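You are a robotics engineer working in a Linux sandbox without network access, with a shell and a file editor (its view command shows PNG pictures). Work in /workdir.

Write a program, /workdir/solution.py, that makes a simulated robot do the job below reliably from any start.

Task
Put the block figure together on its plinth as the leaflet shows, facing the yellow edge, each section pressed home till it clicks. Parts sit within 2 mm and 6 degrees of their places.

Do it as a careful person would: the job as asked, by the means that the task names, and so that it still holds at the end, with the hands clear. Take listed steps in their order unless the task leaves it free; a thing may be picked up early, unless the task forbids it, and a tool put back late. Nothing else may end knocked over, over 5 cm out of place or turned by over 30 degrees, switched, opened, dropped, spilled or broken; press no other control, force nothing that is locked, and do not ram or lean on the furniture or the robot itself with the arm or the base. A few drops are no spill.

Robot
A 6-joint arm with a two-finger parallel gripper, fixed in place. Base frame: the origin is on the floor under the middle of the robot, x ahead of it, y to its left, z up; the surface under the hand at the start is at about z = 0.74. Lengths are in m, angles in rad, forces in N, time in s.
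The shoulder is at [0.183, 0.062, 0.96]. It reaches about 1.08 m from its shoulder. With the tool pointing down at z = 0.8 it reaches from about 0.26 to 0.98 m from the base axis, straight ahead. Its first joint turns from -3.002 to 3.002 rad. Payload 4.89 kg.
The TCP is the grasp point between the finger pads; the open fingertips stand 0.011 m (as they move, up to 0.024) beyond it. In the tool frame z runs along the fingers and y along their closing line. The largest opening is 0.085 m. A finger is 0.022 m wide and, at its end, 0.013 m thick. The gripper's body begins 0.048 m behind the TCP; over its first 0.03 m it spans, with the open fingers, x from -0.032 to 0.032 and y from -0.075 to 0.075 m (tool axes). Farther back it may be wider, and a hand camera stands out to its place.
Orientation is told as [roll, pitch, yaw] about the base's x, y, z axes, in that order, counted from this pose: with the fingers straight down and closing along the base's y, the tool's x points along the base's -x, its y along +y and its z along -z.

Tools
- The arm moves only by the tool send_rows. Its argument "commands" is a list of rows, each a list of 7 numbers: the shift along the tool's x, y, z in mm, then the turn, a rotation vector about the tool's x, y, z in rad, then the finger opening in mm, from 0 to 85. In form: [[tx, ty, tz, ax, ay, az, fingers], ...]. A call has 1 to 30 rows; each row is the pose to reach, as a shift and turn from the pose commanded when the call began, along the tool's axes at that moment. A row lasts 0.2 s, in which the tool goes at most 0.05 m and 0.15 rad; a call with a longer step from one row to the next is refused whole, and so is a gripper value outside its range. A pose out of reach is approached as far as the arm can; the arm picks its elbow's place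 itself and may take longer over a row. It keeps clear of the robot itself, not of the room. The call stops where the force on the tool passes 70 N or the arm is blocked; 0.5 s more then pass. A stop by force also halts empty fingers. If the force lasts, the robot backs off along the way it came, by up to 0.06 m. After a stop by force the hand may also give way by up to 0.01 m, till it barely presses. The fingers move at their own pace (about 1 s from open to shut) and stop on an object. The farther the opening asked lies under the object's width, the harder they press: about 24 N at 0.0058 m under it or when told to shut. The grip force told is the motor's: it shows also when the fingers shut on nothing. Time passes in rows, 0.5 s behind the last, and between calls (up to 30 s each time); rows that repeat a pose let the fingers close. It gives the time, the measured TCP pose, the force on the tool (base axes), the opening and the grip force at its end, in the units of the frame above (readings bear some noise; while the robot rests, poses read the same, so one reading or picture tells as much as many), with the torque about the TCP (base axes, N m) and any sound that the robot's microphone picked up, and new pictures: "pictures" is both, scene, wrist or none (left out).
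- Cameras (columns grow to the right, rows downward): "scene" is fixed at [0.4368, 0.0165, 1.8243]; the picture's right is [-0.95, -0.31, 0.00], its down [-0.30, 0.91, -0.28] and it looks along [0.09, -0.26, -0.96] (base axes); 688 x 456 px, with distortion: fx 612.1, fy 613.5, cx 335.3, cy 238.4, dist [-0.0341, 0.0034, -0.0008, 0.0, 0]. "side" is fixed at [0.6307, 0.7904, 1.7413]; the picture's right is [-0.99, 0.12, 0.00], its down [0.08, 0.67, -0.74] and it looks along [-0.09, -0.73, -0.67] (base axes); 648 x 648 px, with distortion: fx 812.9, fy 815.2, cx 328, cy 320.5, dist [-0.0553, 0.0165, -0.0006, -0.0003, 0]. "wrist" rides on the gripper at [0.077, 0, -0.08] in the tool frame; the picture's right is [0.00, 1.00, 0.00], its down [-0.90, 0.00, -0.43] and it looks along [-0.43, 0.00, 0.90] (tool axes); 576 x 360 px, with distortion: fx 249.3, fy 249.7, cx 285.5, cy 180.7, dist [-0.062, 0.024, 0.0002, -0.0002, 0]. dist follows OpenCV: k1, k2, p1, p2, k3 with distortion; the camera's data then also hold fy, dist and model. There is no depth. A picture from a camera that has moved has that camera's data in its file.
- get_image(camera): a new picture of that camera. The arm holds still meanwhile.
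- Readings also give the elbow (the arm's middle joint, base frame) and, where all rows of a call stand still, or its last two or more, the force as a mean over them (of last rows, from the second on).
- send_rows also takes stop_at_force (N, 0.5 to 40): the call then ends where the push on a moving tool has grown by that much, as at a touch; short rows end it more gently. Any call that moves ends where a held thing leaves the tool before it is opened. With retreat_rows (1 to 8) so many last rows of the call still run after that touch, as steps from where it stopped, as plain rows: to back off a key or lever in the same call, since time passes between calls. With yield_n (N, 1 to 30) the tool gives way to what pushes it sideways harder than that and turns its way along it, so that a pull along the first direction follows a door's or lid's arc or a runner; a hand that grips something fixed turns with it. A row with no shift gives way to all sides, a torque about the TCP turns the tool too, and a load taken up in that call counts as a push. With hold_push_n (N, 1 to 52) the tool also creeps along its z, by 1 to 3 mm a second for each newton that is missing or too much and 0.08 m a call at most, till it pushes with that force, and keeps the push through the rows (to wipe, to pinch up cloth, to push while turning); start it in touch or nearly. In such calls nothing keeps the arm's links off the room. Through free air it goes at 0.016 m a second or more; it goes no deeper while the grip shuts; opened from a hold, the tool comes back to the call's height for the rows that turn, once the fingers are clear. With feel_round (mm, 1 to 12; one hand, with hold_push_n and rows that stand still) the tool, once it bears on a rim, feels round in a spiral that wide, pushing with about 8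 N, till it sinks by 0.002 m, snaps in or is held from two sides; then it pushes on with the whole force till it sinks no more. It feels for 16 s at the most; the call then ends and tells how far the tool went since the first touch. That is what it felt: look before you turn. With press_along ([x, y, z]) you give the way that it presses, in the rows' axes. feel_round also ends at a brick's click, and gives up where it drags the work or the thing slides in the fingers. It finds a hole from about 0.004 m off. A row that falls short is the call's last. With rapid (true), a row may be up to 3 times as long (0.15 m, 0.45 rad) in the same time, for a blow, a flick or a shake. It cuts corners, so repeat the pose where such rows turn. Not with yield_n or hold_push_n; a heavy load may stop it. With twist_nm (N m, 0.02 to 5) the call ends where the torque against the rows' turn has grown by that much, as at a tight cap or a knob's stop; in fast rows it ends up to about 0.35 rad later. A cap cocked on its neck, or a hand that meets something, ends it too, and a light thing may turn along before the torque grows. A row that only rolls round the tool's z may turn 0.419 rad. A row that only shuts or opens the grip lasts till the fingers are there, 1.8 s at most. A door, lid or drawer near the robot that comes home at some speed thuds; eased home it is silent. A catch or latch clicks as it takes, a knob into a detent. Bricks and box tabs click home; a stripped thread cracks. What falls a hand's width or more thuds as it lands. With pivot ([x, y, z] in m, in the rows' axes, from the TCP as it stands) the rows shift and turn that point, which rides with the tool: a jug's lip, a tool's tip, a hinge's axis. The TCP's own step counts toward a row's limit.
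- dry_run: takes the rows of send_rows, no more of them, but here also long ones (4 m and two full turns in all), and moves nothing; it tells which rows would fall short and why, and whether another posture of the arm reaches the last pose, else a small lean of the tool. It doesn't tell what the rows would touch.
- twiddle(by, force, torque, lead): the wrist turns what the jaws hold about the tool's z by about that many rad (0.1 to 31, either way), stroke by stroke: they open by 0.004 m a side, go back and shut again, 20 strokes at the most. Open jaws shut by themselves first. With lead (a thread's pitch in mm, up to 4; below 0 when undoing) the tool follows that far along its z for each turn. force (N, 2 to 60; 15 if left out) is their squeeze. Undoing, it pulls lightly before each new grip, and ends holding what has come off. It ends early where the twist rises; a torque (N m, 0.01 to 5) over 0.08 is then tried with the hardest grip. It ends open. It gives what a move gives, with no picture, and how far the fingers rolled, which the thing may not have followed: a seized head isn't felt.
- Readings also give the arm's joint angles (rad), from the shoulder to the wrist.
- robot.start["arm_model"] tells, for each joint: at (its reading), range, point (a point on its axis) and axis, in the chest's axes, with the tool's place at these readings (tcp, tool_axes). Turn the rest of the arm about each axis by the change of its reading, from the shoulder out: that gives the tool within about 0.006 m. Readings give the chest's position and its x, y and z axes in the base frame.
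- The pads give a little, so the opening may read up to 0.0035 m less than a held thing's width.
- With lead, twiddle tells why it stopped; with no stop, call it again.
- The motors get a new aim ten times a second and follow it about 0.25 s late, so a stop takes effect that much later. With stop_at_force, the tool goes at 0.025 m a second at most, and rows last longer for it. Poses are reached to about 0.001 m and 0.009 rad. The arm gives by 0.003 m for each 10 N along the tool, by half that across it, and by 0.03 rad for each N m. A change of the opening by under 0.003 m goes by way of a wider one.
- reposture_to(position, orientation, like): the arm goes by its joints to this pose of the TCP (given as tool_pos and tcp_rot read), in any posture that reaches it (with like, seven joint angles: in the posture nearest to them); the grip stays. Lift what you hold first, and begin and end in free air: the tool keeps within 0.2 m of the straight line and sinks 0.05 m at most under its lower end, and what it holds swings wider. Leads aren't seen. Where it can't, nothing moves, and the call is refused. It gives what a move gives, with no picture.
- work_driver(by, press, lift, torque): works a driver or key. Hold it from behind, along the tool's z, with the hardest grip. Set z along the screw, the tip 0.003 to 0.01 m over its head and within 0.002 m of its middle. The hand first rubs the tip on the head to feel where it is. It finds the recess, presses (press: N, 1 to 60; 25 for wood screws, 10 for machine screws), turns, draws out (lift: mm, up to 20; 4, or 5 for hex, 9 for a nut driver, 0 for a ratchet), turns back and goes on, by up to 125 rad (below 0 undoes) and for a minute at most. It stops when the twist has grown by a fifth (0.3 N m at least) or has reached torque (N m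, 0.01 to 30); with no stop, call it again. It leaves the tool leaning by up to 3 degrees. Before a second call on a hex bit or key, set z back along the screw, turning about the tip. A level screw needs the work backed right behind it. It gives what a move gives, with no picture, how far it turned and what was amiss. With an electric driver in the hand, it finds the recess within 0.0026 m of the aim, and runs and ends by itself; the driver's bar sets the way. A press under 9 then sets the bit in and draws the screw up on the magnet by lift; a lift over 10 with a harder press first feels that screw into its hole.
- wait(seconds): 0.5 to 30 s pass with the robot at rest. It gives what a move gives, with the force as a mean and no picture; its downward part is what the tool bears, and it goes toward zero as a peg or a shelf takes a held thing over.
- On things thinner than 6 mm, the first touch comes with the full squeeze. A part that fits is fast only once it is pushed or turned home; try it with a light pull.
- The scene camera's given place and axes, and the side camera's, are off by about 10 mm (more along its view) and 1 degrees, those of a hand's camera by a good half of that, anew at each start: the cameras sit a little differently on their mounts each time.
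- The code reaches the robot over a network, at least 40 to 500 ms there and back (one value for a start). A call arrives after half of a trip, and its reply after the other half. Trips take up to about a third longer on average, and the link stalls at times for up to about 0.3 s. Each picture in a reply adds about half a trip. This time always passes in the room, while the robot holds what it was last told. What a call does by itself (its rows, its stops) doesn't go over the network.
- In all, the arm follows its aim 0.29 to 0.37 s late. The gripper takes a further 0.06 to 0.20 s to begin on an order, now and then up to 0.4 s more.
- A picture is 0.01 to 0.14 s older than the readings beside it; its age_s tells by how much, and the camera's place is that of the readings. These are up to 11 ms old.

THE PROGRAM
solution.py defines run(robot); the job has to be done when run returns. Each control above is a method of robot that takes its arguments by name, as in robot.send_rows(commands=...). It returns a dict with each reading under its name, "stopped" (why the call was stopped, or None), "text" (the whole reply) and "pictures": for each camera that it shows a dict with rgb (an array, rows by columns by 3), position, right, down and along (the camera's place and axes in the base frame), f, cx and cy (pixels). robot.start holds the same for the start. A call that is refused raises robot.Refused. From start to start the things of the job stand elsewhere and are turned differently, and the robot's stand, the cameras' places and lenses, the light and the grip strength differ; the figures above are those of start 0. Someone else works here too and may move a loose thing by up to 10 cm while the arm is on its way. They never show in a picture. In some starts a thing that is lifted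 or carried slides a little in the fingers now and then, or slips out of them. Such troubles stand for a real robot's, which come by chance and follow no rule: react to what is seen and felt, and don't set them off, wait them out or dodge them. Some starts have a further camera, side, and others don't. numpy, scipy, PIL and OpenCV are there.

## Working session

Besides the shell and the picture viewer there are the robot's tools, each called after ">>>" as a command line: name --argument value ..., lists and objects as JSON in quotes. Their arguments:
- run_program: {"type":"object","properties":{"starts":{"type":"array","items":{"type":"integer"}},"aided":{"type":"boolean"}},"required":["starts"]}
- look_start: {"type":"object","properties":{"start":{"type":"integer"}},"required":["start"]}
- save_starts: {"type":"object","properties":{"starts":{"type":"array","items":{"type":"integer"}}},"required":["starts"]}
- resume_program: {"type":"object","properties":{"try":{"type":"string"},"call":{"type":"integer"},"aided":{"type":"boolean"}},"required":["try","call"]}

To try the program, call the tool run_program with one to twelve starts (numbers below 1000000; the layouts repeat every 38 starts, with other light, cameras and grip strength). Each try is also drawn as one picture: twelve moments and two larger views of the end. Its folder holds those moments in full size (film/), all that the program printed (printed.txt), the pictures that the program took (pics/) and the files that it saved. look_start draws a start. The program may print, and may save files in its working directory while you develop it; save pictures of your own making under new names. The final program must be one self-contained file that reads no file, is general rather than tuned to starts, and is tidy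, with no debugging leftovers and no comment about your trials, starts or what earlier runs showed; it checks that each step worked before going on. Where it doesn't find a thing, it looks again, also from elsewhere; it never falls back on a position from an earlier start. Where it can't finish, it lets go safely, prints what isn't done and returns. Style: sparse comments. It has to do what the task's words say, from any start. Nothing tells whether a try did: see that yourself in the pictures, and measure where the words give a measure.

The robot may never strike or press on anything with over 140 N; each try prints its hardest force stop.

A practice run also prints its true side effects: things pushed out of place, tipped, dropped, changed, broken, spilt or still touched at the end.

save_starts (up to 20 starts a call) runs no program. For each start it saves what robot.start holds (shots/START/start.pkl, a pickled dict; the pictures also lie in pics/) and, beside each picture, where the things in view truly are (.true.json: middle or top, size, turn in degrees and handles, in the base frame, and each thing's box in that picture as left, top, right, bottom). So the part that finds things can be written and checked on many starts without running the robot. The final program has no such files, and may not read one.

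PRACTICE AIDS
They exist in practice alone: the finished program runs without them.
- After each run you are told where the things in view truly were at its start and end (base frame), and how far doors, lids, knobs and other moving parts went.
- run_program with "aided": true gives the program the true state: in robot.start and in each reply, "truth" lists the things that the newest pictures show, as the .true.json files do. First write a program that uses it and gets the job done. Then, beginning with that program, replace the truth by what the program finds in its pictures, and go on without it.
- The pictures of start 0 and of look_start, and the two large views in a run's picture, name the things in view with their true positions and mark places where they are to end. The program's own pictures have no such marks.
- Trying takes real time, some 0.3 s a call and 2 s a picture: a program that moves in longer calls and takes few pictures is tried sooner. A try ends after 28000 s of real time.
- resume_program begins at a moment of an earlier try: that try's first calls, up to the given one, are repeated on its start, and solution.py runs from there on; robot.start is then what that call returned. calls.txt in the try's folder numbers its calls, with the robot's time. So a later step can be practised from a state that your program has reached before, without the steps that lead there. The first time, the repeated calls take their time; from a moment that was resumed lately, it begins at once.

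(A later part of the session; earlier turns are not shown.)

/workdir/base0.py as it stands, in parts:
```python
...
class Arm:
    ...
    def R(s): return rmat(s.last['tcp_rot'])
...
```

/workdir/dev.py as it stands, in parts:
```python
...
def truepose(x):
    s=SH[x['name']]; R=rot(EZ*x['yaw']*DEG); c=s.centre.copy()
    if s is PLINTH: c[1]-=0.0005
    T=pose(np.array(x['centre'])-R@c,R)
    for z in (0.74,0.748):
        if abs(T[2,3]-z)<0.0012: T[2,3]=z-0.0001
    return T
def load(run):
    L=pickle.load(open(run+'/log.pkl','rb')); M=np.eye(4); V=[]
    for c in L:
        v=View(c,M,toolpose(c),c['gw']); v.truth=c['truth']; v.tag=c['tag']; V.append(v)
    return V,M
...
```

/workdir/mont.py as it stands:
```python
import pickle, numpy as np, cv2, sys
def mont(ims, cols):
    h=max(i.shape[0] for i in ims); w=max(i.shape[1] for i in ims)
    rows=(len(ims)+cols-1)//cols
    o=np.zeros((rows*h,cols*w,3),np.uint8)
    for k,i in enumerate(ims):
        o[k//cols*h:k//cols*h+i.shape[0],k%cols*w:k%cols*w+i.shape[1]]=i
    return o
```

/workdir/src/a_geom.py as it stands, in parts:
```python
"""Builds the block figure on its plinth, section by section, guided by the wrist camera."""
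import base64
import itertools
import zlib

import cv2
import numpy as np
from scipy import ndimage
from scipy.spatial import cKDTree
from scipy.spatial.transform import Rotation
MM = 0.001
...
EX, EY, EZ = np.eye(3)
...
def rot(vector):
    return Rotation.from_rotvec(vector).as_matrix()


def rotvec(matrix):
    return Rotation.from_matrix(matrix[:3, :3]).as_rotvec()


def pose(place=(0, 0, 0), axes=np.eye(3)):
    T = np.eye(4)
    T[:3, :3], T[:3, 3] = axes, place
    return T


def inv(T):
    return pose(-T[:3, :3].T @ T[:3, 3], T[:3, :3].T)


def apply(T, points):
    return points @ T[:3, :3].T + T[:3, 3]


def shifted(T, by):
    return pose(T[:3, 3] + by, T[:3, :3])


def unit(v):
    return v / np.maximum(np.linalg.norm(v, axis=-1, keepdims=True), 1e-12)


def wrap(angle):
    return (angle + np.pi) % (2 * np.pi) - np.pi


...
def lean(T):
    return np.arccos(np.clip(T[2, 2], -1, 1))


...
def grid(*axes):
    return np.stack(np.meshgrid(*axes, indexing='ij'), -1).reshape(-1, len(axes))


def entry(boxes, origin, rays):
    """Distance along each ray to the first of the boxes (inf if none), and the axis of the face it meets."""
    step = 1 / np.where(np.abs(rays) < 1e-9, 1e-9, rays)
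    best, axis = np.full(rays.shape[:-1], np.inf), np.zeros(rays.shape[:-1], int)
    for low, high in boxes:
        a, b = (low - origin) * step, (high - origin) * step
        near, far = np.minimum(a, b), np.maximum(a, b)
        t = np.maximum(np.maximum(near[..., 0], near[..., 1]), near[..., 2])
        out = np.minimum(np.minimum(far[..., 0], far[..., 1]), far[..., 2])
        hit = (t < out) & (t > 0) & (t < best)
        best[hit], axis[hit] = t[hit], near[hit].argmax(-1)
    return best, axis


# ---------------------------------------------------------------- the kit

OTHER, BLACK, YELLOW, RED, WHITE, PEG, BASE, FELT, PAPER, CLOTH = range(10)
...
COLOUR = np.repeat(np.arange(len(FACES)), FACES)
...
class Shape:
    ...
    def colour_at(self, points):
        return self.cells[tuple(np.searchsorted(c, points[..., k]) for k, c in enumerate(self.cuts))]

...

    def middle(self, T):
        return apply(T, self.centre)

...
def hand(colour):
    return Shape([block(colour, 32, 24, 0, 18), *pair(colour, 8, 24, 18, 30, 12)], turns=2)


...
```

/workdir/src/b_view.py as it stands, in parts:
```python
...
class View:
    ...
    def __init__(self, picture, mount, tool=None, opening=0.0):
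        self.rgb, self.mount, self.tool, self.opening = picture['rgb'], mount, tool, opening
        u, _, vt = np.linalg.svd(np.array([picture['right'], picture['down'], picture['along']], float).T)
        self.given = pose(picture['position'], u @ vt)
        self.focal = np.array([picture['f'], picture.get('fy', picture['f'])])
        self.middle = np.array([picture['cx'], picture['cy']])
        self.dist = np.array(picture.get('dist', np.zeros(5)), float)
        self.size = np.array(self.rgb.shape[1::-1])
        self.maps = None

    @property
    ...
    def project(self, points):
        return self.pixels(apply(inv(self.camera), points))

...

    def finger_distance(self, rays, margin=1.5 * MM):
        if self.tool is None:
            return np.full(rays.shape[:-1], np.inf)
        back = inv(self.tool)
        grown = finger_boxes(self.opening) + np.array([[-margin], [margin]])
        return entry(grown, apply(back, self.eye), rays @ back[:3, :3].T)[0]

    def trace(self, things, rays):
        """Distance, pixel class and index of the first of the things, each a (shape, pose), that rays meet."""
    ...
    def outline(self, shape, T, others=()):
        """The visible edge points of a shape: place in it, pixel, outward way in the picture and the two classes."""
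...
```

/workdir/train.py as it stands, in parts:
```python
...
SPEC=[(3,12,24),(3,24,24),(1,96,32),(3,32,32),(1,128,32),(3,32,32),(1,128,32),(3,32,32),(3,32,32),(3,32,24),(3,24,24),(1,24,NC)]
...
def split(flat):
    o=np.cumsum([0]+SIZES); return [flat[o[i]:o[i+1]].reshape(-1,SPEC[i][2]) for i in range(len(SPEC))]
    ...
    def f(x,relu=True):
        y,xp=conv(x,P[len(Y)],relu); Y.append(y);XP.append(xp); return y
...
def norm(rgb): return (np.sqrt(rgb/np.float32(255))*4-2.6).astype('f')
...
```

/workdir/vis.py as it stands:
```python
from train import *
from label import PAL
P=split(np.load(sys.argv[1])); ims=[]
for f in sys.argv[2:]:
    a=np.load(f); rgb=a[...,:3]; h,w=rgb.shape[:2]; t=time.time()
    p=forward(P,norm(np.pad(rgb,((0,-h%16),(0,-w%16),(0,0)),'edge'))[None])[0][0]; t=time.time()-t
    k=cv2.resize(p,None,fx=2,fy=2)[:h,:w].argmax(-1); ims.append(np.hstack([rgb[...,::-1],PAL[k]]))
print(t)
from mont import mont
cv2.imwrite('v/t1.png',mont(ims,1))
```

View /workdir/v/t1.png

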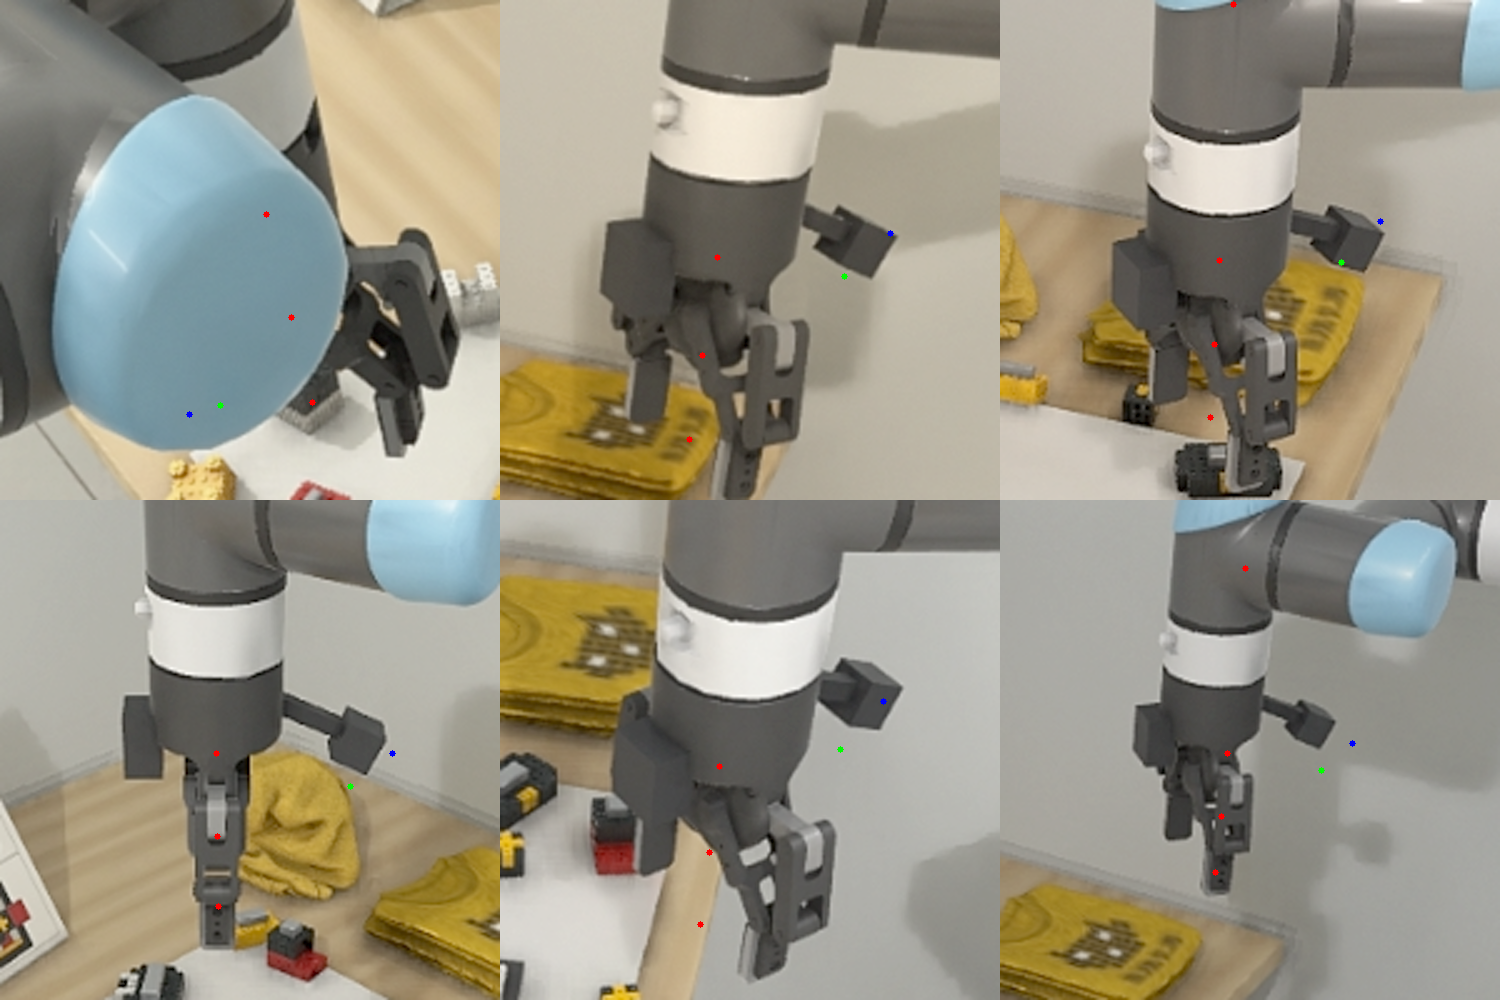

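```bash
cd /workdir && cat > pack.py <<'E'
import numpy as np, zlib, base64, sys, textwrap
from train import split, SPEC
P=split(np.load(sys.argv[1])); Q=float(sys.argv[2]) if len(sys.argv)>2 else 8
steps=[float('%.3g'%max(W[:-1].std()/(Q*(2 if i in(0,11) else 1)),np.abs(W).max()/127)) for i,W in enumerate(P)]
raw=b''.join(np.clip(np.round(W/s),-127,127).astype(np.int8).tobytes() for W,s in zip(P,steps))
c=zlib.compressobj(9,zlib.DEFLATED,15,9,zlib.Z_HUFFMAN_ONLY); t=base64.b85encode(c.compress(raw)+c.flush()).decode()
L=', '.join(f'({W.shape[0]}, {W.shape[1]}, {s})' for W,s in zip(P,steps))
L='\n'.join(textwrap.wrap(L.replace(', ',',@').replace('),@','), '),112,initial_indent='LAYERS = [',subsequent_indent=' '*10)).replace('@',' ')
open('src/x_weights.py','w').write('\n\n# ---------------------------------------------------------------- the pixel classifier: rows, columns and step of each layer\n\n'+L+']\nWEIGHTS = (\n'+''.join(f"    '{t[i:i+114]}'\n" for i in range(0,len(t),114))+')\n')
print(len(t))
E
python3 - <<'E'
s=open('/workdir/src/a_geom.py').read()
s=s.replace("import base64\nimport itertools\nimport zlib\n","import base64\nimport functools\nimport itertools\nimport zlib\n")
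s=s.replace("from scipy.spatial import cKDTree","from scipy.spatial import ConvexHull, cKDTree")
old=s[s.index("def entry("):s.index("# ---------------------------------------------------------------- the kit")]
new='''def turn_onto(a, b):
    """The least rotation that takes one unit vector to another."""
    axis = np.cross(a, b)
    return rot((unit(axis) if axis @ axis > 1e-12 else EX) * np.arccos(np.clip(a @ b, -1, 1)))


def entry(boxes, origin, rays):
    """Distance along each ray to the first of the boxes (inf if none), and the axis of the face it meets."""
    step = np.moveaxis(1 / np.where(np.abs(rays) < 1e-9, 1e-9, rays), -1, 0).copy()
    best, axis = np.full(rays.shape[:-1], np.inf), np.zeros(rays.shape[:-1], int)
    for box in boxes:
        ends = [[(side[k] - origin[..., k]) * step[k] for side in box] for k in range(3)]
        near, far = [np.minimum(*e) for e in ends], [np.maximum(*e) for e in ends]
        t = np.maximum(np.maximum(near[0], near[1]), near[2])
        hit = (t < np.minimum(np.minimum(far[0], far[1]), np.minimum(far[2], best))) & (t > 0)
        best, axis = np.where(hit, t, best), np.where(hit, np.where(t == near[0], 0, 1 + (t != near[1])), axis)
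    return best, axis


def box_distance(boxes, points):
    """Distance from each point to the nearest of the boxes, below 0 inside."""
    out = np.abs(points[:, None] - boxes.mean(1)) - (boxes[:, 1] - boxes[:, 0]) / 2
    return (np.sqrt(np.sum(np.maximum(out, 0) ** 2, -1)) + np.minimum(out.max(-1), 0)).min(1)


'''
s=s.replace(old,new)
s=s.replace('''    def middle(self, T):''','''    @functools.cached_property
    def skin(self):
        return np.unique(np.round(np.concatenate([self.points, self.edge_points, self.corners]), 5), axis=0)

    @functools.cached_property
    def rests(self):
        """The turns in which the shape can lie on a table, the upright one first."""
        inside = grid(*[np.arange(a + MM, b, 2 * MM) for a, b in zip(self.low, self.high)])
        mass = inside[self.colour_at(inside) >= 0].mean(0)
        planes = ConvexHull(self.corners).equations
        found = [-EZ]
        for *down, offset in planes:
            down = np.array(down)
            foot = mass - down * (mass @ down + offset)
            known = any((S[:3, :3] @ down) @ other > 0.99 for other in found for S in self.twins)
            if not known and (planes[:, :3] @ foot + planes[:, 3]).max() < 1e-5:
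                found.append(down)
        return sorted((turn_onto(down, -EZ) for down in found), key=lambda R: -R[2, 2])

    def standing(self, turn, place, level):
        """The pose with this turn that has the shape's middle over a place and its lowest point at a level."""
        origin = -turn @ self.centre + [*place[:2], 0]
        return pose([*origin[:2], level - (self.corners @ turn[2]).min()], turn)

    def middle(self, T):''')
open('/workdir/src/a_geom.py','w').write(s)
E
cat > src/c_net.py <<'E'


@functools.lru_cache(None)
def network():
    numbers = np.frombuffer(zlib.decompress(base64.b85decode(WEIGHTS)), np.int8).astype(np.float32)
    ends = np.cumsum([rows * columns for rows, columns, _ in LAYERS])
    return [part.reshape(rows, columns) * np.float32(step) for part, (rows, columns, step) in zip(np.split(numbers, ends), LAYERS)]


def convolve(x, layer):
    height, width, depth = x.shape
    if len(layer) > depth + 1:
        x = np.lib.stride_tricks.sliding_window_view(np.pad(x, ((1, 1), (1, 1), (0, 0))), (3, 3, depth))
    return (x.reshape(height * width, -1) @ layer[:-1] + layer[-1]).reshape(height, width, -1)


def classify(rgb):
    """Chance of each pixel class, at half the picture's size, from a small U-shaped network."""
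    height, width = rgb.shape[:2]
    x = np.sqrt(np.pad(rgb, ((0, -height % 16), (0, -width % 16), (0, 0)), 'edge') / np.float32(255)) * 4 - np.float32(2.6)
    layers, levels = iter(network()), []
    for _ in range(4):
        x = np.concatenate([x[i::2, j::2] for i in (0, 1) for j in (0, 1)], -1)
        for _ in range(2):
            x = np.maximum(convolve(x, next(layers)), 0)
        levels.append(x)
    for level in levels[-2::-1]:
        x = np.maximum(convolve(x.repeat(2, 0).repeat(2, 1) + level, next(layers)), 0)
    x = convolve(x, next(layers))[:height // 2, :width // 2]
    x = np.exp(x - x.max(-1, keepdims=True))
    return x / x.sum(-1, keepdims=True)
E
python3 - <<'E'
s=open('/workdir/src/b_view.py').read()
s=s.replace("        self.maps = None\n","""
    @functools.cached_property
    def evidence(self):
        \"\"\"Support for each pixel class, 0 to 255; the right colour on another face counts in part.\"\"\"
        alike = 0.65 * (COLOUR[:, None] == COLOUR) + 0.35 * np.eye(len(COLOUR))
        return (classify(self.rgb) @ (255 * alike).astype(np.float32)).astype(np.uint8)

    def support(self, pixels, kinds):
        at = np.clip((pixels - 0.5) / 2, 0, self.size // 2 - 1.001)
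        (x, y), (a, b) = np.moveaxis(at.astype(int), -1, 0), np.moveaxis(at % 1, -1, 0)
        e = self.evidence
        return ((e[y, x, kinds] * (1 - a) + e[y, x + 1, kinds] * a) * (1 - b)
                + (e[y + 1, x, kinds] * (1 - a) + e[y + 1, x + 1, kinds] * a) * b) / 255
""")
s=s.replace("""    def finger_distance(""","""    def shows(self, points, margin=0):
        return self.inside(self.project(points), margin) & np.isinf(self.finger_distance(unit(points - self.eye)))

    def finger_distance(""")
open('/workdir/src/b_view.py','w').write(s)
E
cat > src/d_fit.py <<'E'


# ---------------------------------------------------------------- fitting shapes to pictures

FREE = np.array([0.02, 0.02, 0.02, 0.4, 0.4, 0.4])
FLAT = np.array([0.02, 0.02, 0.0001, 0.001, 0.001, 0.4])
MOUNT = np.array([0.006, 0.006, 0.008, 0.012, 0.012, 0.012])


class Body:
    """A shape at a pose, with the shapes fixed on it; `slack` is how freely a fit may move it along and about `axes`."""

    def __init__(self, shape, T=None, slack=FREE, axes=np.eye(3), riders=()):
        self.shape, self.pose, self.slack, self.axes, self.riders = shape, T, slack, axes, list(riders)

    @property
    def middle(self):
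        return self.shape.middle(self.pose)

    @property
    def pieces(self):
        return [] if self.pose is None else [(self.shape, self.pose)] + [(s, self.pose @ T) for s, T in self.riders]


def pieces_of(bodies, but=None):
    return [piece for body in bodies if body is not but for piece in body.pieces]


def find_edges(view, body, others, window):
    """Looks across the body's outline for the change of class: points on it, pixels found, ways and strengths."""
    pieces, found = body.pieces, []
    for i, (shape, T) in enumerate(pieces):
        to = shape.middle(T) - view.eye
        if to @ view.camera[:3, 2] > 0.5 * np.linalg.norm(to) - shape.radius:
            local, *rest = view.outline(shape, T, pieces[:i] + pieces[i + 1:] + others)
            found.append((apply(T, local), *rest))
    if not any(len(f[0]) for f in found):
        return None
    points, pixels, way, inner, outer = map(np.concatenate, zip(*found))
    steps = np.arange(-window - 2, window + 3)
    line = pixels[:, None] + way[:, None] * steps[:, None]
    own = view.support(line, inner[:, None])
    backdrop = (COLOUR[outer] == OTHER) | (COLOUR[outer] >= FELT)
    contrast = own - np.where(backdrop[:, None], 1 - own, view.support(line, outer[:, None]))
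    fall = (contrast[:, :-5] + contrast[:, 1:-4] + contrast[:, 2:-3] - contrast[:, 3:-2] - contrast[:, 4:-1] - contrast[:, 5:]) / 5
    at = steps[2:-3] + 0.5
    best, rows = (fall * np.exp(-0.5 * (at / window) ** 2)).argmax(1), np.arange(len(fall))
    before, after = contrast[rows, best + 2], contrast[rows, best + 3]
    offset = at[best] + np.clip(before / np.maximum(before - after, 0.02) - 0.5, -1, 1)
    return points, pixels + way * offset[:, None], way, np.clip(fall[rows, best], 0, 1), offset


def refine(views, bodies, others=(), windows=(6, 4, 3), calibrate=False):
    """Moves the bodies, and on request the views' shared camera mount, till their outlines lie on the pictures' edges."""
    anchors, mount = [body.pose for body in bodies], views[0].mount
    for window in windows:
        seen = []
        for view, (i, body) in itertools.product(views, enumerate(bodies)):
            edges = find_edges(view, body, pieces_of(bodies, body) + list(others), window)
            if edges is not None:
                seen.append((view, i, apply(inv(body.pose), edges[0]), *edges[1:4]))
        for _ in range(3):
            H, g = np.zeros((6 * len(bodies) + 6,) * 2), np.zeros(6 * len(bodies) + 6)
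            for view, i, local, pixels, way, strength in seen:
                camera, world = view.camera, apply(bodies[i].pose, local)
                p = apply(inv(camera), world)
                error = np.sum((view.pixels(p) - pixels) * way, 1)
                a = way * view.focal / p[:, 2:]
                a = np.c_[a, -np.sum(a * p[:, :2], 1) / p[:, 2]]
                b = a @ camera[:3, :3].T
                J = np.c_[b, np.cross(world - bodies[i].middle, b), -a, -np.cross(p, a)]
                weighted = J.T * (strength ** 2 / (1 + (3 * error / window) ** 2) / 3)
                at = np.r_[6 * i:6 * i + 6, -6:0]
                H[np.ix_(at, at)] += weighted @ J
                g[at] += weighted @ error
            for i, (body, anchor) in enumerate(zip(bodies, anchors)):
                J = np.kron(np.eye(2), body.axes.T) / body.slack[:, None]
                H[6 * i:6 * i + 6, 6 * i:6 * i + 6] += J.T @ J
                g[6 * i:6 * i + 6] += J.T @ J @ np.r_[body.middle - body.shape.middle(anchor), rotvec(body.pose @ inv(anchor))]
            H[-6:, -6:] += np.diag(1 / MOUNT ** 2)
            g[-6:] += np.r_[mount[:3, 3], rotvec(mount)] / MOUNT ** 2
            n = len(g) if calibrate else len(g) - 6
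            steps = -np.linalg.solve(H[:n, :n], g[:n]).reshape(-1, 6)
            for body, step in zip(bodies, steps):
                body.pose = pose(body.middle + step[:3], rot(step[3:])) @ shifted(body.pose, -body.middle)
            if calibrate:
                mount[:] = mount @ pose(steps[-1, :3], rot(steps[-1, 3:]))


def coverage(view, shape, T, others=()):
    """The area of a shape that a picture should show, and that area weighted by agreement from -1 to 1."""
    corners = view.project(apply(T, shape.corners))
    low, high = np.maximum(corners.min(0), 0), np.minimum(corners.max(0), view.size - 1)
    if (high - low).min() < 3:
        return np.zeros(2)
    step = max(1.5, np.sqrt(np.prod(high - low) / 1200))
    pixels = grid(*[np.arange(a, b, step) for a, b in zip(low, high)])
    rays = view.rays(pixels)
    distance, kinds, owner = view.trace([(shape, T), *others], rays)
    mine = (owner == 0) & (view.finger_distance(rays) > distance)
    area = (step * distance[mine] / view.focal[0]) ** 2 * (rays[mine] @ view.camera[:3, 2]) ** 3
    return np.array([area.sum(), area @ (2 * view.support(pixels[mine], kinds[mine]) - 1)])


def judge(views, body, others=()):
    """How well the pictures bear a body out, from about 0 to 1, and how many whole views of it they amount to."""
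    pieces, others = body.pieces, list(others)
    area, agreed = sum(coverage(view, *piece, pieces[:i] + pieces[i + 1:] + others)
                       for view in views for i, piece in enumerate(pieces))
    edges = [e for e in (find_edges(view, body, others, 3) for view in views) if e is not None]
    if area <= 0 or not edges:
        return 0.0, 0.0
    strength, offset = (np.concatenate([e[k] for e in edges]) for k in (3, 4))
    sharp = np.sum(strength * np.exp(-0.5 * (offset / 1.3) ** 2)) / np.sum(np.maximum(strength, 0.35))
    return 0.6 * agreed / area + 0.4 * sharp, area / sum(shape.areas.sum() / 4 for shape, _ in pieces)


class Clues:
    """A view's evidence from -1 to 1 that neither the fingers nor the known things account for."""
    RIM = 40

    def __init__(self, view, known=()):
        self.view = view
        height, width = view.evidence.shape[:2]
        rays = view.rays(grid(np.arange(0, height, 2), np.arange(0, width, 2))[:, ::-1] * 2 + 1.5)

        def mask(hit):
            return cv2.dilate(hit.reshape((height + 1) // 2, -1).repeat(2, 0).repeat(2, 1).astype(np.uint8), None)[:height, :width] > 0

        values = view.evidence / np.float32(127.5) - 1
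        values[mask(view.trace(known, rays)[2] >= 0)] = -0.25
        values[mask(np.isfinite(view.finger_distance(rays)))] = 0
        self.values = np.pad(values, ((self.RIM,) * 2, (self.RIM,) * 2, (0, 0)))

    def index(self, points):
        at = np.rint((self.view.project(points) - 0.5) / 2) + self.RIM
        x, y = np.moveaxis(np.clip(at, self.RIM // 2, np.array(self.values.shape[1::-1]) - self.RIM // 2 - 1).astype(int), -1, 0)
        return (y * self.values.shape[1] + x) * len(COLOUR)

    def at(self, points):
        return self.values.ravel()[self.index(points)[..., None] + np.arange(len(COLOUR))]

    def match(self, shape, poses, shifts):
        """Agreeing area for each of the poses under each of some small shifts."""
        eye = self.view.eye
        origins = np.einsum('ki,kij->kj', eye - poses[:, :3, 3], poses[:, :3, :3])
        sight = shape.points - origins[:, None]
        k, n = np.nonzero(np.sum(sight * shape.normals, -1) < 0)
        sight = sight[k, n]
        weight = -shape.areas[n] * np.sum(unit(sight) * shape.normals[n], 1) * (entry(shape.boxes, origins[k], sight)[0] > 0.999)
        world = np.einsum('nij,nj->ni', poses[k, :3, :3], shape.points[n]) + poses[k, :3, 3]
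        spot = world.mean(0)
        dx, dy = np.clip(np.rint((self.view.project(spot + shifts) - self.view.project(spot)) / 2), -self.RIM // 2, self.RIM // 2).astype(int).T
        found = self.values.ravel()[(self.index(world) + shape.kinds[n])[:, None] + (dy * self.values.shape[1] + dx) * len(COLOUR)]
        return np.add.reduceat(found * weight[:, None].astype(np.float32), np.searchsorted(k, np.arange(len(poses))))


def home_in(clues, shape, place, start, spread):
    """Coarse-to-fine search over the three numbers from which `place` makes a pose."""
    best, steps = np.array(start, float), grid(*[np.linspace(-1, 1, 5)] * 3) * spread
    for shrink in 0.6 ** np.arange(7):
        poses = np.array([place(*p) for p in best + steps * shrink])
        scores = sum(c.match(shape, poses, np.zeros((1, 3)))[:, 0] for c in clues)
        best = best + shrink * steps[scores.argmax()]
    return place(*best), scores.max() / shape.areas.sum() * 2
E
cat tr1.log
```

```text
358 60 0.3027
822 120 0.2911
1256 180 0.2798
1637 240 0.2564
```

```bash
cd /workdir && cat > src/e_scene.py <<'E'


# ---------------------------------------------------------------- what stands on the table

MAT_TOP = TABLE + MAT.high[2]
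SURE, LIKELY = 0.68, 0.5


class Part(Body):
    """A section with its place in the plinth's frame; `views` are the pictures that show it where it lies now."""

    def __init__(self, name, shape, x, z):
        super().__init__(shape)
        self.name, self.goal, self.views = name, pose(np.array([x, 0, z]) * MM), []


def leaflet_steps():
    return [[Part('white-booted leg', leg(WHITE), -24, 24), Part('red-booted leg', leg(RED), 24, 24)],
            [Part('hip section', HIP, 0, 60)], [Part('belly section', BELLY, 0, 78)], [Part('chest section', CHEST, 0, 96)],
            [Part('neck section', NECK, 0, 120)], [Part('snout section', SNOUT, 0, 138)], [Part('brow section', BROW, 0, 156)],
            [Part('left ear', EAR, -36, 180), Part('right ear', EAR, 36, 180), Part('little crown', CROWN, 0, 180)],
            [Part('white-sleeved arm', arm(WHITE, -1), -64, 120), Part('red-sleeved arm', arm(RED, 1), 64, 120)],
            [Part('white hand', hand(WHITE), -72, 162), Part('red hand', hand(RED), 72, 162)]]


@functools.lru_cache(None)
def search_turns(shape):
    step = np.clip(0.5 / shape.radius, 8, 20) * DEG
    turns = []
    for rest in shape.rests:
        same = sum((rest @ S[:3, :3])[2] @ rest[2] > 0.99 for S in shape.twins)
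        turns += [rot(EZ * a) @ rest for a in np.linspace(0, 2 * np.pi / same, round(2 * np.pi / same / step), endpoint=False)]
    return turns


@functools.lru_cache(None)
def colour_areas(shape):
    """The most of each colour that the shape can show from above."""
    return np.max([np.bincount(COLOUR[shape.kinds], shape.areas * np.maximum(shape.normals @ R[2], 0.15), len(FACES))
                   for R in shape.rests], 0)


class Scene:
    def __init__(self):
        self.steps = leaflet_steps()
        self.loose = sorted((part for step in self.steps for part in step), key=lambda part: -part.shape.areas.sum())
        self.figure = Body(PLINTH)
        self.mat, self.leaflet = Body(MAT, slack=FLAT), Body(LEAFLET, slack=FLAT * [1, 1, 10, 10, 10, 1])
        self.cloth = np.zeros((0, 3))

    def pieces(self, but=None):
        return pieces_of([self.figure, *self.loose], but)

    def mat_margin(self, points):
        """How far inside the mat's edge points lie."""
        return (MAT.high[:2] - np.abs(apply(inv(self.mat.pose), points)[..., :2])).min(-1)

    def ground(self, points, margin=0.0):
        return np.where(self.mat_margin(points) > -margin, MAT_TOP, TABLE)

    def find_mat(self, views):
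        clues = [Clues(view) for view in views]
        cells = grid(np.arange(-0.4, 1.2, 0.02), np.arange(-1.0, 1.0, 0.02), [MAT_TOP])
        felt = sum(c.at(cells)[:, FIRST[FELT]] for c in clues).reshape(80, -1)
        kit = sum(np.maximum(c.at(cells)[:, 1:FIRST[FELT]].max(1), 0) for c in clues).reshape(80, -1)
        start = cells[(ndimage.gaussian_filter(np.maximum(felt, 0), 5) * ndimage.gaussian_filter(kit, 8)).argmax()]
        found = [home_in(clues, MAT, lambda x, y, a: pose([x, y, TABLE], rot(EZ * a)), [*start[:2], a], [0.1, 0.1, 0.5])
                 for a in np.arange(3) * np.pi / 3]
        self.mat.pose, score = max(found, key=lambda f: f[1])
        if self.mat.pose[:3, 1] @ self.mat.middle < 0:
            self.mat.pose = self.mat.pose @ MAT.twins[1]
        return score > 0.1

    def find_leaflet(self, views):
        def place(x, y, a):
            return self.mat.pose @ pose([x, y, 0.0055], rot(EZ * a) @ rot(-EX * 30 * DEG))

        self.leaflet.pose, _ = home_in([Clues(view) for view in views], LEAFLET, place, [0, 0.22, 0], [0.16, 0.06, 0.2])
        refine(views, [self.leaflet], self.pieces(), (10, 6, 4))

    def find_cloth(self, views):
        """Keeps the space that every picture shows as cloth."""
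        cells = apply(self.mat.pose, grid(np.arange(-0.56, 0.56, 0.01), np.arange(-0.2, 0.36, 0.01), np.arange(0.005, 0.12, 0.01)))
        cells = cells[self.mat_margin(cells) < 0]
        votes = np.array([np.where(view.shows(cells), view.support(view.project(cells), FIRST[CLOTH]), np.nan) for view in views])
        self.cloth = cells[((votes > 0.5).sum(0) >= 2) & ((votes < 0.5).sum(0) <= (votes > 0.5).sum(0) // 6)]

    def settle(self, views, body, others, windows=(6, 4, 3)):
        """Fits a body freely, then lays it flat if it is nearly so."""
        body.slack = FREE
        refine(views, [body], others, windows)
        up = body.pose[2, :3]
        rest = max((R @ S[:3, :3] for R in body.shape.rests for S in body.shape.twins), key=lambda R: R[2] @ up)[2]
        corners = apply(body.pose, body.shape.corners)
        low = corners[corners[:, 2] < corners[:, 2].min() + 5 * MM]
        flat = body.shape.standing(body.pose[:3, :3] @ turn_onto(rest, up), body.middle, self.ground(low).max())
        distance, angle = body.shape.gap(flat, body.pose)
        if distance < 3 * MM and angle < (3 * MM / body.shape.radius if np.ptp(self.ground(low)) == 0 else 0.7 * MM / body.shape.radius):
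            body.pose, body.slack = flat, FLAT
            refine(views, [body], others, windows[-1:])

    def spots(self, shape, clues, count):
        """The places where the unexplained colours best add up to the shape's."""
        xs, ys = np.arange(-0.56, 0.56, 0.005), np.arange(-0.27, 0.33, 0.005)
        cells = apply(self.mat.pose, grid(xs, ys, [0.024]))
        total, weights = 0, 1e-3
        for c in clues:
            values = c.at(cells)
            weight = unit(cells - c.view.eye)[:, 2:] ** 6 * values.any(1, keepdims=True)
            total, weights = total + weight * np.maximum(np.maximum.reduceat(values, FIRST, 1), 0), weights + weight
        spread = 0.55 * shape.radius
        shares = (total / weights)[:, BLACK:FELT].reshape(len(xs), len(ys), -1)
        amounts = ndimage.gaussian_filter(shares, (spread / 0.005,) * 2 + (0,)) * 2 * np.pi * spread ** 2
        wanted = colour_areas(shape)[BLACK:FELT]
        score = np.sum(np.sqrt(np.minimum(amounts, wanted) * wanted) - 0.3 * np.maximum(amounts - wanted, 0), -1) / wanted.sum()
        peaks = np.flatnonzero((score == ndimage.maximum_filter(score, 5)) & (score > 0.15))
        return cells[peaks[np.argsort(-score.ravel()[peaks])[:count]]]

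    def guesses(self, shape, clues, spot, levels):
        """The best distinct resting poses near a spot, each with a score that compares between spots."""
        clues = [c for c in clues if c.view.shows(spot[None], 5)[0]]
        clues = sorted(clues, key=lambda c: np.linalg.norm(c.view.eye - spot))[:4]
        if not clues:
            return []
        span = np.linspace(-1, 1, 9) * (0.25 * shape.radius + 7 * MM)
        shifts = grid(span, span, [0])
        poses = np.array([shape.standing(R, spot, level) for level in levels for R in search_turns(shape)])
        scores = sum(c.match(shape, poses, shifts) for c in clues) / (len(clues) + 0.5) / shape.areas.sum() * 4
        found = []
        for k in np.argsort(-scores.max(1))[:40]:
            T = shifted(poses[k], shifts[scores[k].argmax()])
            if all(shape.gap(T, other)[1] > 50 * DEG for _, other in found):
                found.append((scores[k].max(), T))
        return found

    def seek(self, body, views, spots=None, tries=4, raised=(0.0,)):
        """Searches the pictures for a body, at the given spots or anywhere; returns how sure the best fit is."""
        shape, others = body.shape, self.pieces(body)
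        clues = [Clues(view, others) for view in views]
        guesses = [g for spot in (self.spots(shape, clues, 4) if spots is None else spots)
                   for g in self.guesses(shape, clues, spot, self.ground(spot, 0.01) + np.array(raised))]
        guesses = sorted(guesses, key=lambda g: -g[0])
        starts = [T for score, T in guesses[:tries] if score > max(0.6 * guesses[0][0], 0.05)]
        results = []
        for T in starts if spots is None or body.pose is None else [body.pose, *starts]:
            trial = Body(shape, T, riders=body.riders)
            near = sorted((v for v in views if v.shows(trial.middle[None], -10)[0]), key=lambda v: np.linalg.norm(v.eye - trial.middle))[:4]
            if near:
                self.settle(near, trial, others, (8, 5, 3, 3))
                quality, amount = judge(views, trial, others)
                results.append((quality * amount / (amount + 0.1), trial))
        if not results:
            return 0.0
        quality, best = max(results, key=lambda r: r[0])
        if quality > LIKELY:
            body.pose, body.slack = best.pose, best.slack
        return quality
E
sleep 570; cat tr1.log
```

```text
358 60 0.3027
822 120 0.2911
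1256 180 0.2798
1637 240 0.2564
2012 300 0.2528
2388 360 0.2438
2810 420 0.2358
3176 480 0.2359
3531 540 0.2293
3960 600 0.2167
4355 660 0.2145
4812 720 0.2107
5199 780 0.1869
5576 840 0.1965
```

```bash
cd /workdir && sleep 370; cat tr1.log | tail -8; python3 vis.py net1.npy val/008_start73_{1,8,14,22}.npy; python3 pack.py net1.npy
```

```text
5199 780 0.1869
5576 840 0.1965
5963 900 0.1762
6347 960 0.1739
6844 1020 0.1726
7206 1080 0.1722
7596 1140 0.1697
done 8037
0.09420323371887207
55144
```

View /workdir/v/t1.png

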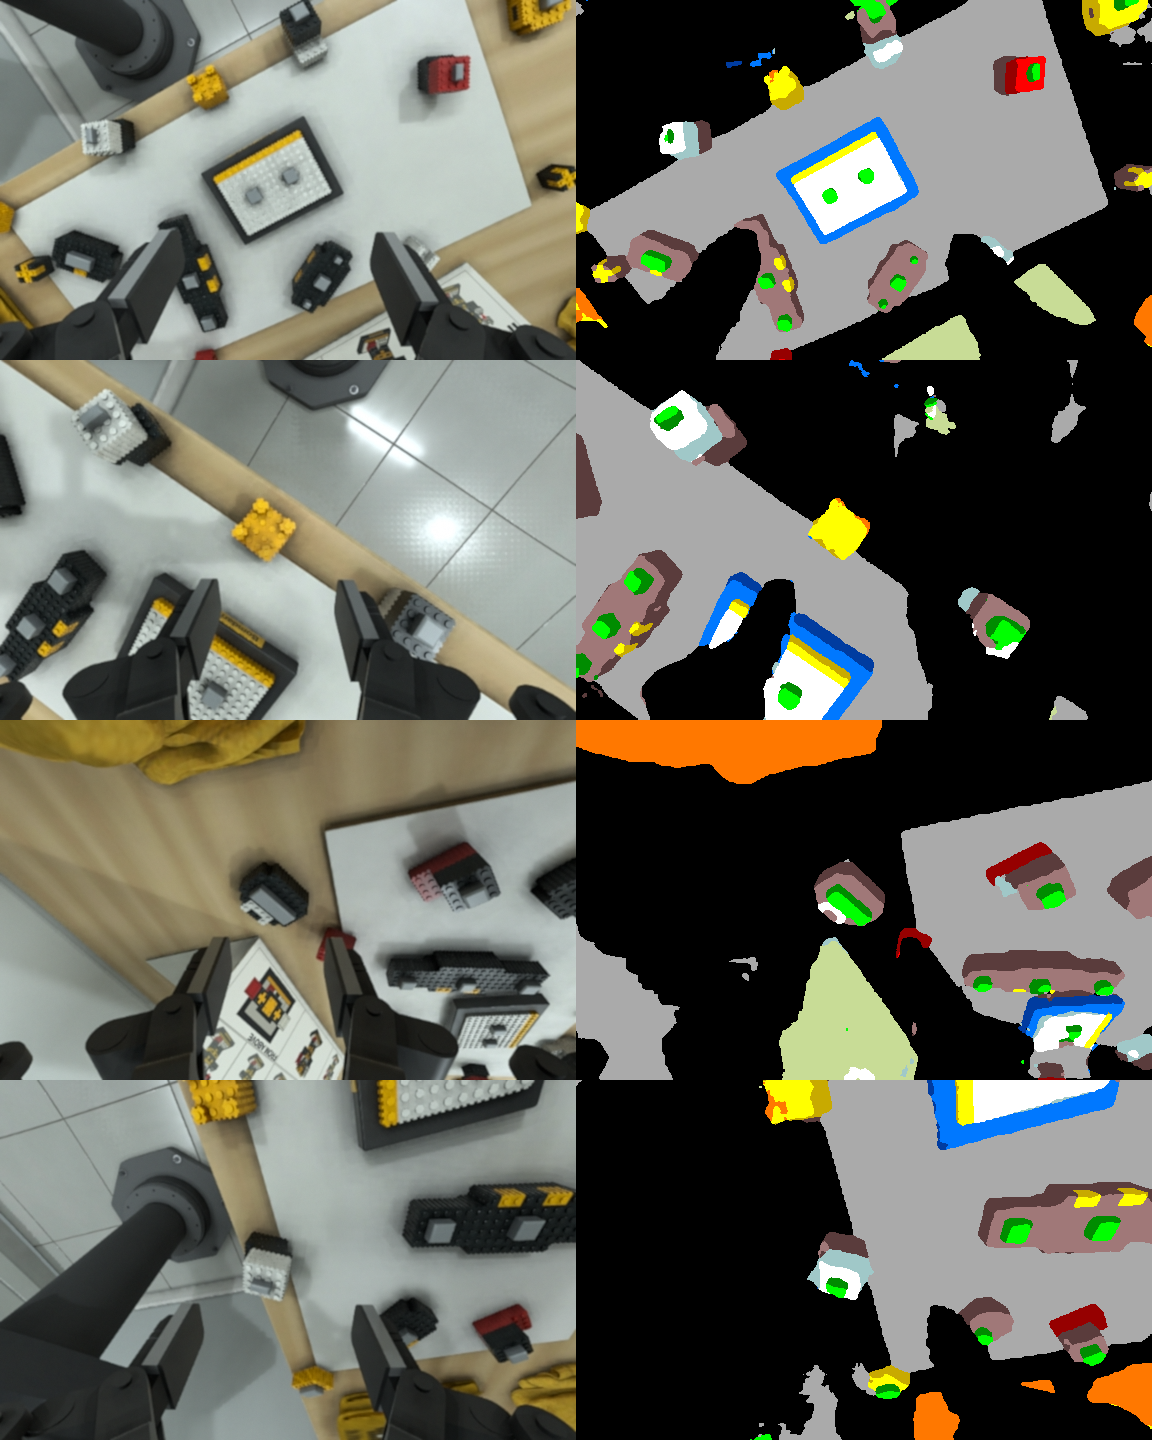

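```bash
cd /workdir && cat >> dev.py <<'E'
NAMES={'left ear':'figure ear','right ear':'figure ear','white hand':'white figure hand','red hand':'red figure hand'}
def compare(name,shape,T,truth):
    if T is None: return 9,999,999
    x=min((x for x in truth if x['name']==NAMES.get(name,name)),key=lambda x:np.linalg.norm(x['centre']-shape.middle(T)))
    if x['tilt']<3: d,a=shape.gap(T,truepose(x)); return d,a/DEG,x['tilt']
    return np.linalg.norm(x['centre']-shape.middle(T)),abs(lean(T)/DEG-x['tilt']),x['tilt']
E
cat > t2.py <<'E'
from dev import *
Ms=pickle.load(open('mounts0.pkl','rb'))
for run in sys.argv[1:]:
    V,M=load(run); S=[v for v in V[:6] if v.eye[2]>.99]; t=time.time(); sc=Scene(); tt=lambda:round(time.time()-t,1)
    for v in S: v.evidence
    t0=tt(); ok=sc.find_mat(S); t1=tt(); q=sc.seek(sc.figure,S); t2=tt()
    sc.figure.slack=FLAT*[1,1,5,5,5,1]
    refine(S,[sc.figure,sc.mat],windows=(12,8,5,3),calibrate=True)
    D=inv(Ms[run])@M
    print(run,len(S),ok,round(q,2),'mount err',(D[:3,3]*1000).round(1),(rotvec(D)/DEG).round(2),t0,t1,t2,tt())
    sc.find_leaflet(S); sc.find_cloth(S); out=[]
    for p in sc.loose:
        q=sc.seek(p,S); d,a,ti=compare(p.name,p.shape,p.pose,S[-1].truth)
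        out.append(f"{'!!' if d>.004 or a>6 else ''}{p.name[:11]} q{q:.2f} {d*1000:.1f}mm {a:.0f}° t{ti}")
    print('  ',' | '.join(out),tt(),flush=True)
E
export OPENBLAS_NUM_THREADS=1; python3 t2.py runs/008_start73 runs/008_start63 & python3 t2.py runs/007_start38 runs/008_start48; wait
```

```text
runs/007_start38 6 True 0.73 mount err [ 1.8  4.4 -7.2] [ 0.72 -0.41 -0.32] 1.8 6.6 8.8 9.3
   !!chest secti q0.65 6.9mm 3° t0 | !!brow sectio q0.72 5.2mm 2° t0 | !!belly secti q0.71 7.5mm 1° t0 | !!hip section q0.70 11.4mm 5° t0 | !!snout secti q0.58 14.0mm 1° t12 | !!white-boote q0.54 7.6mm 1° t27 | !!red-booted  q0.61 9.7mm 2° t0 | !!white-sleev q0.52 8.5mm 2° t15 | !!red-sleeved q0.57 5.3mm 3° t0 | !!neck sectio q0.67 8.5mm 2° t0 | !!little crow q0.68 8.7mm 3° t0 | !!white hand q0.61 3.5mm 13° t0 | !!red hand q0.49 9000.0mm 999° t999 | !!left ear q0.58 8.9mm 4° t0 | !!right ear q0.35 9000.0mm 999° t999 32.5
runs/008_start73 6 True 0.65 mount err [ 1.6  3.  -1.1] [ 0.31 -0.07 -0.02] 1.7 7.2 9.7 10.2
   chest secti q0.62 1.7mm 0° t0 | brow sectio q0.63 1.7mm 0° t0 | !!belly secti q0.64 5.5mm 4° t0 | hip section q0.71 1.6mm 1° t0 | snout secti q0.54 3.7mm 5° t0 | white-boote q0.52 1.5mm 1° t16 | red-booted  q0.54 1.8mm 0° t0 | !!white-sleev q0.46 9000.0mm 999° t999 | red-sleeved q0.52 1.8mm 0° t0 | !!neck sectio q0.64 11.1mm 2° t14 | little crow q0.58 2.3mm 2° t20 | white hand q0.58 3.0mm 6° t0 | red hand q0.65 2.5mm 1° t20 | left ear q0.62 1.2mm 0° t0 | right ear q0.57 2.1mm 3° t0 32.8
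runs/008_start63 6 True 0.66 mount err [0.2 1.2 2.5] [-0.03 -0.03 -0.02] 1.3 5.3 7.4 7.8
   chest secti q0.63 1.7mm 0° t0 | brow sectio q0.62 0.7mm 4° t0 | belly secti q0.71 1.7mm 0° t0 | hip section q0.69 3.0mm 6° t0 | snout secti q0.62 1.2mm 0° t0 | white-boote q0.55 1.9mm 2° t0 | !!red-booted  q0.60 4.4mm 1° t12 | !!white-sleev q0.37 9000.0mm 999° t999 | red-sleeved q0.57 1.8mm 1° t0 | neck sectio q0.66 1.3mm 0° t0 | little crow q0.67 1.2mm 0° t0 | !!white hand q0.60 5.7mm 9° t0 | !!red hand q0.64 4.5mm 2° t0 | left ear q0.58 2.8mm 0° t0 | right ear q0.54 2.8mm 1° t0 30.8
runs/008_start48 6 True 0.7 mount err [-0.   8.9 -1.6] [ 0.8  -0.06 -0.21] 1.5 6.7 9.8 10.3
   !!chest secti q0.64 5.6mm 3° t0 | !!brow sectio q0.65 6.0mm 0° t0 | belly secti q0.69 3.9mm 0° t0 | !!hip section q0.69 7.1mm 3° t0 | !!snout secti q0.61 4.5mm 0° t0 | !!white-boote q0.57 4.5mm 1° t0 | !!red-booted  q0.55 8.1mm 2° t13 | !!white-sleev q0.46 9000.0mm 999° t999 | !!red-sleeved q0.42 9000.0mm 999° t999 | !!neck sectio q0.63 5.6mm 3° t0 | !!little crow q0.65 4.2mm 1° t0 | !!white hand q0.63 10.5mm 18° t23 | !!red hand q0.57 6.6mm 3° t0 | !!left ear q0.34 9000.0mm 999° t999 | !!right ear q0.34 9000.0mm 999° t999 35.6
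```

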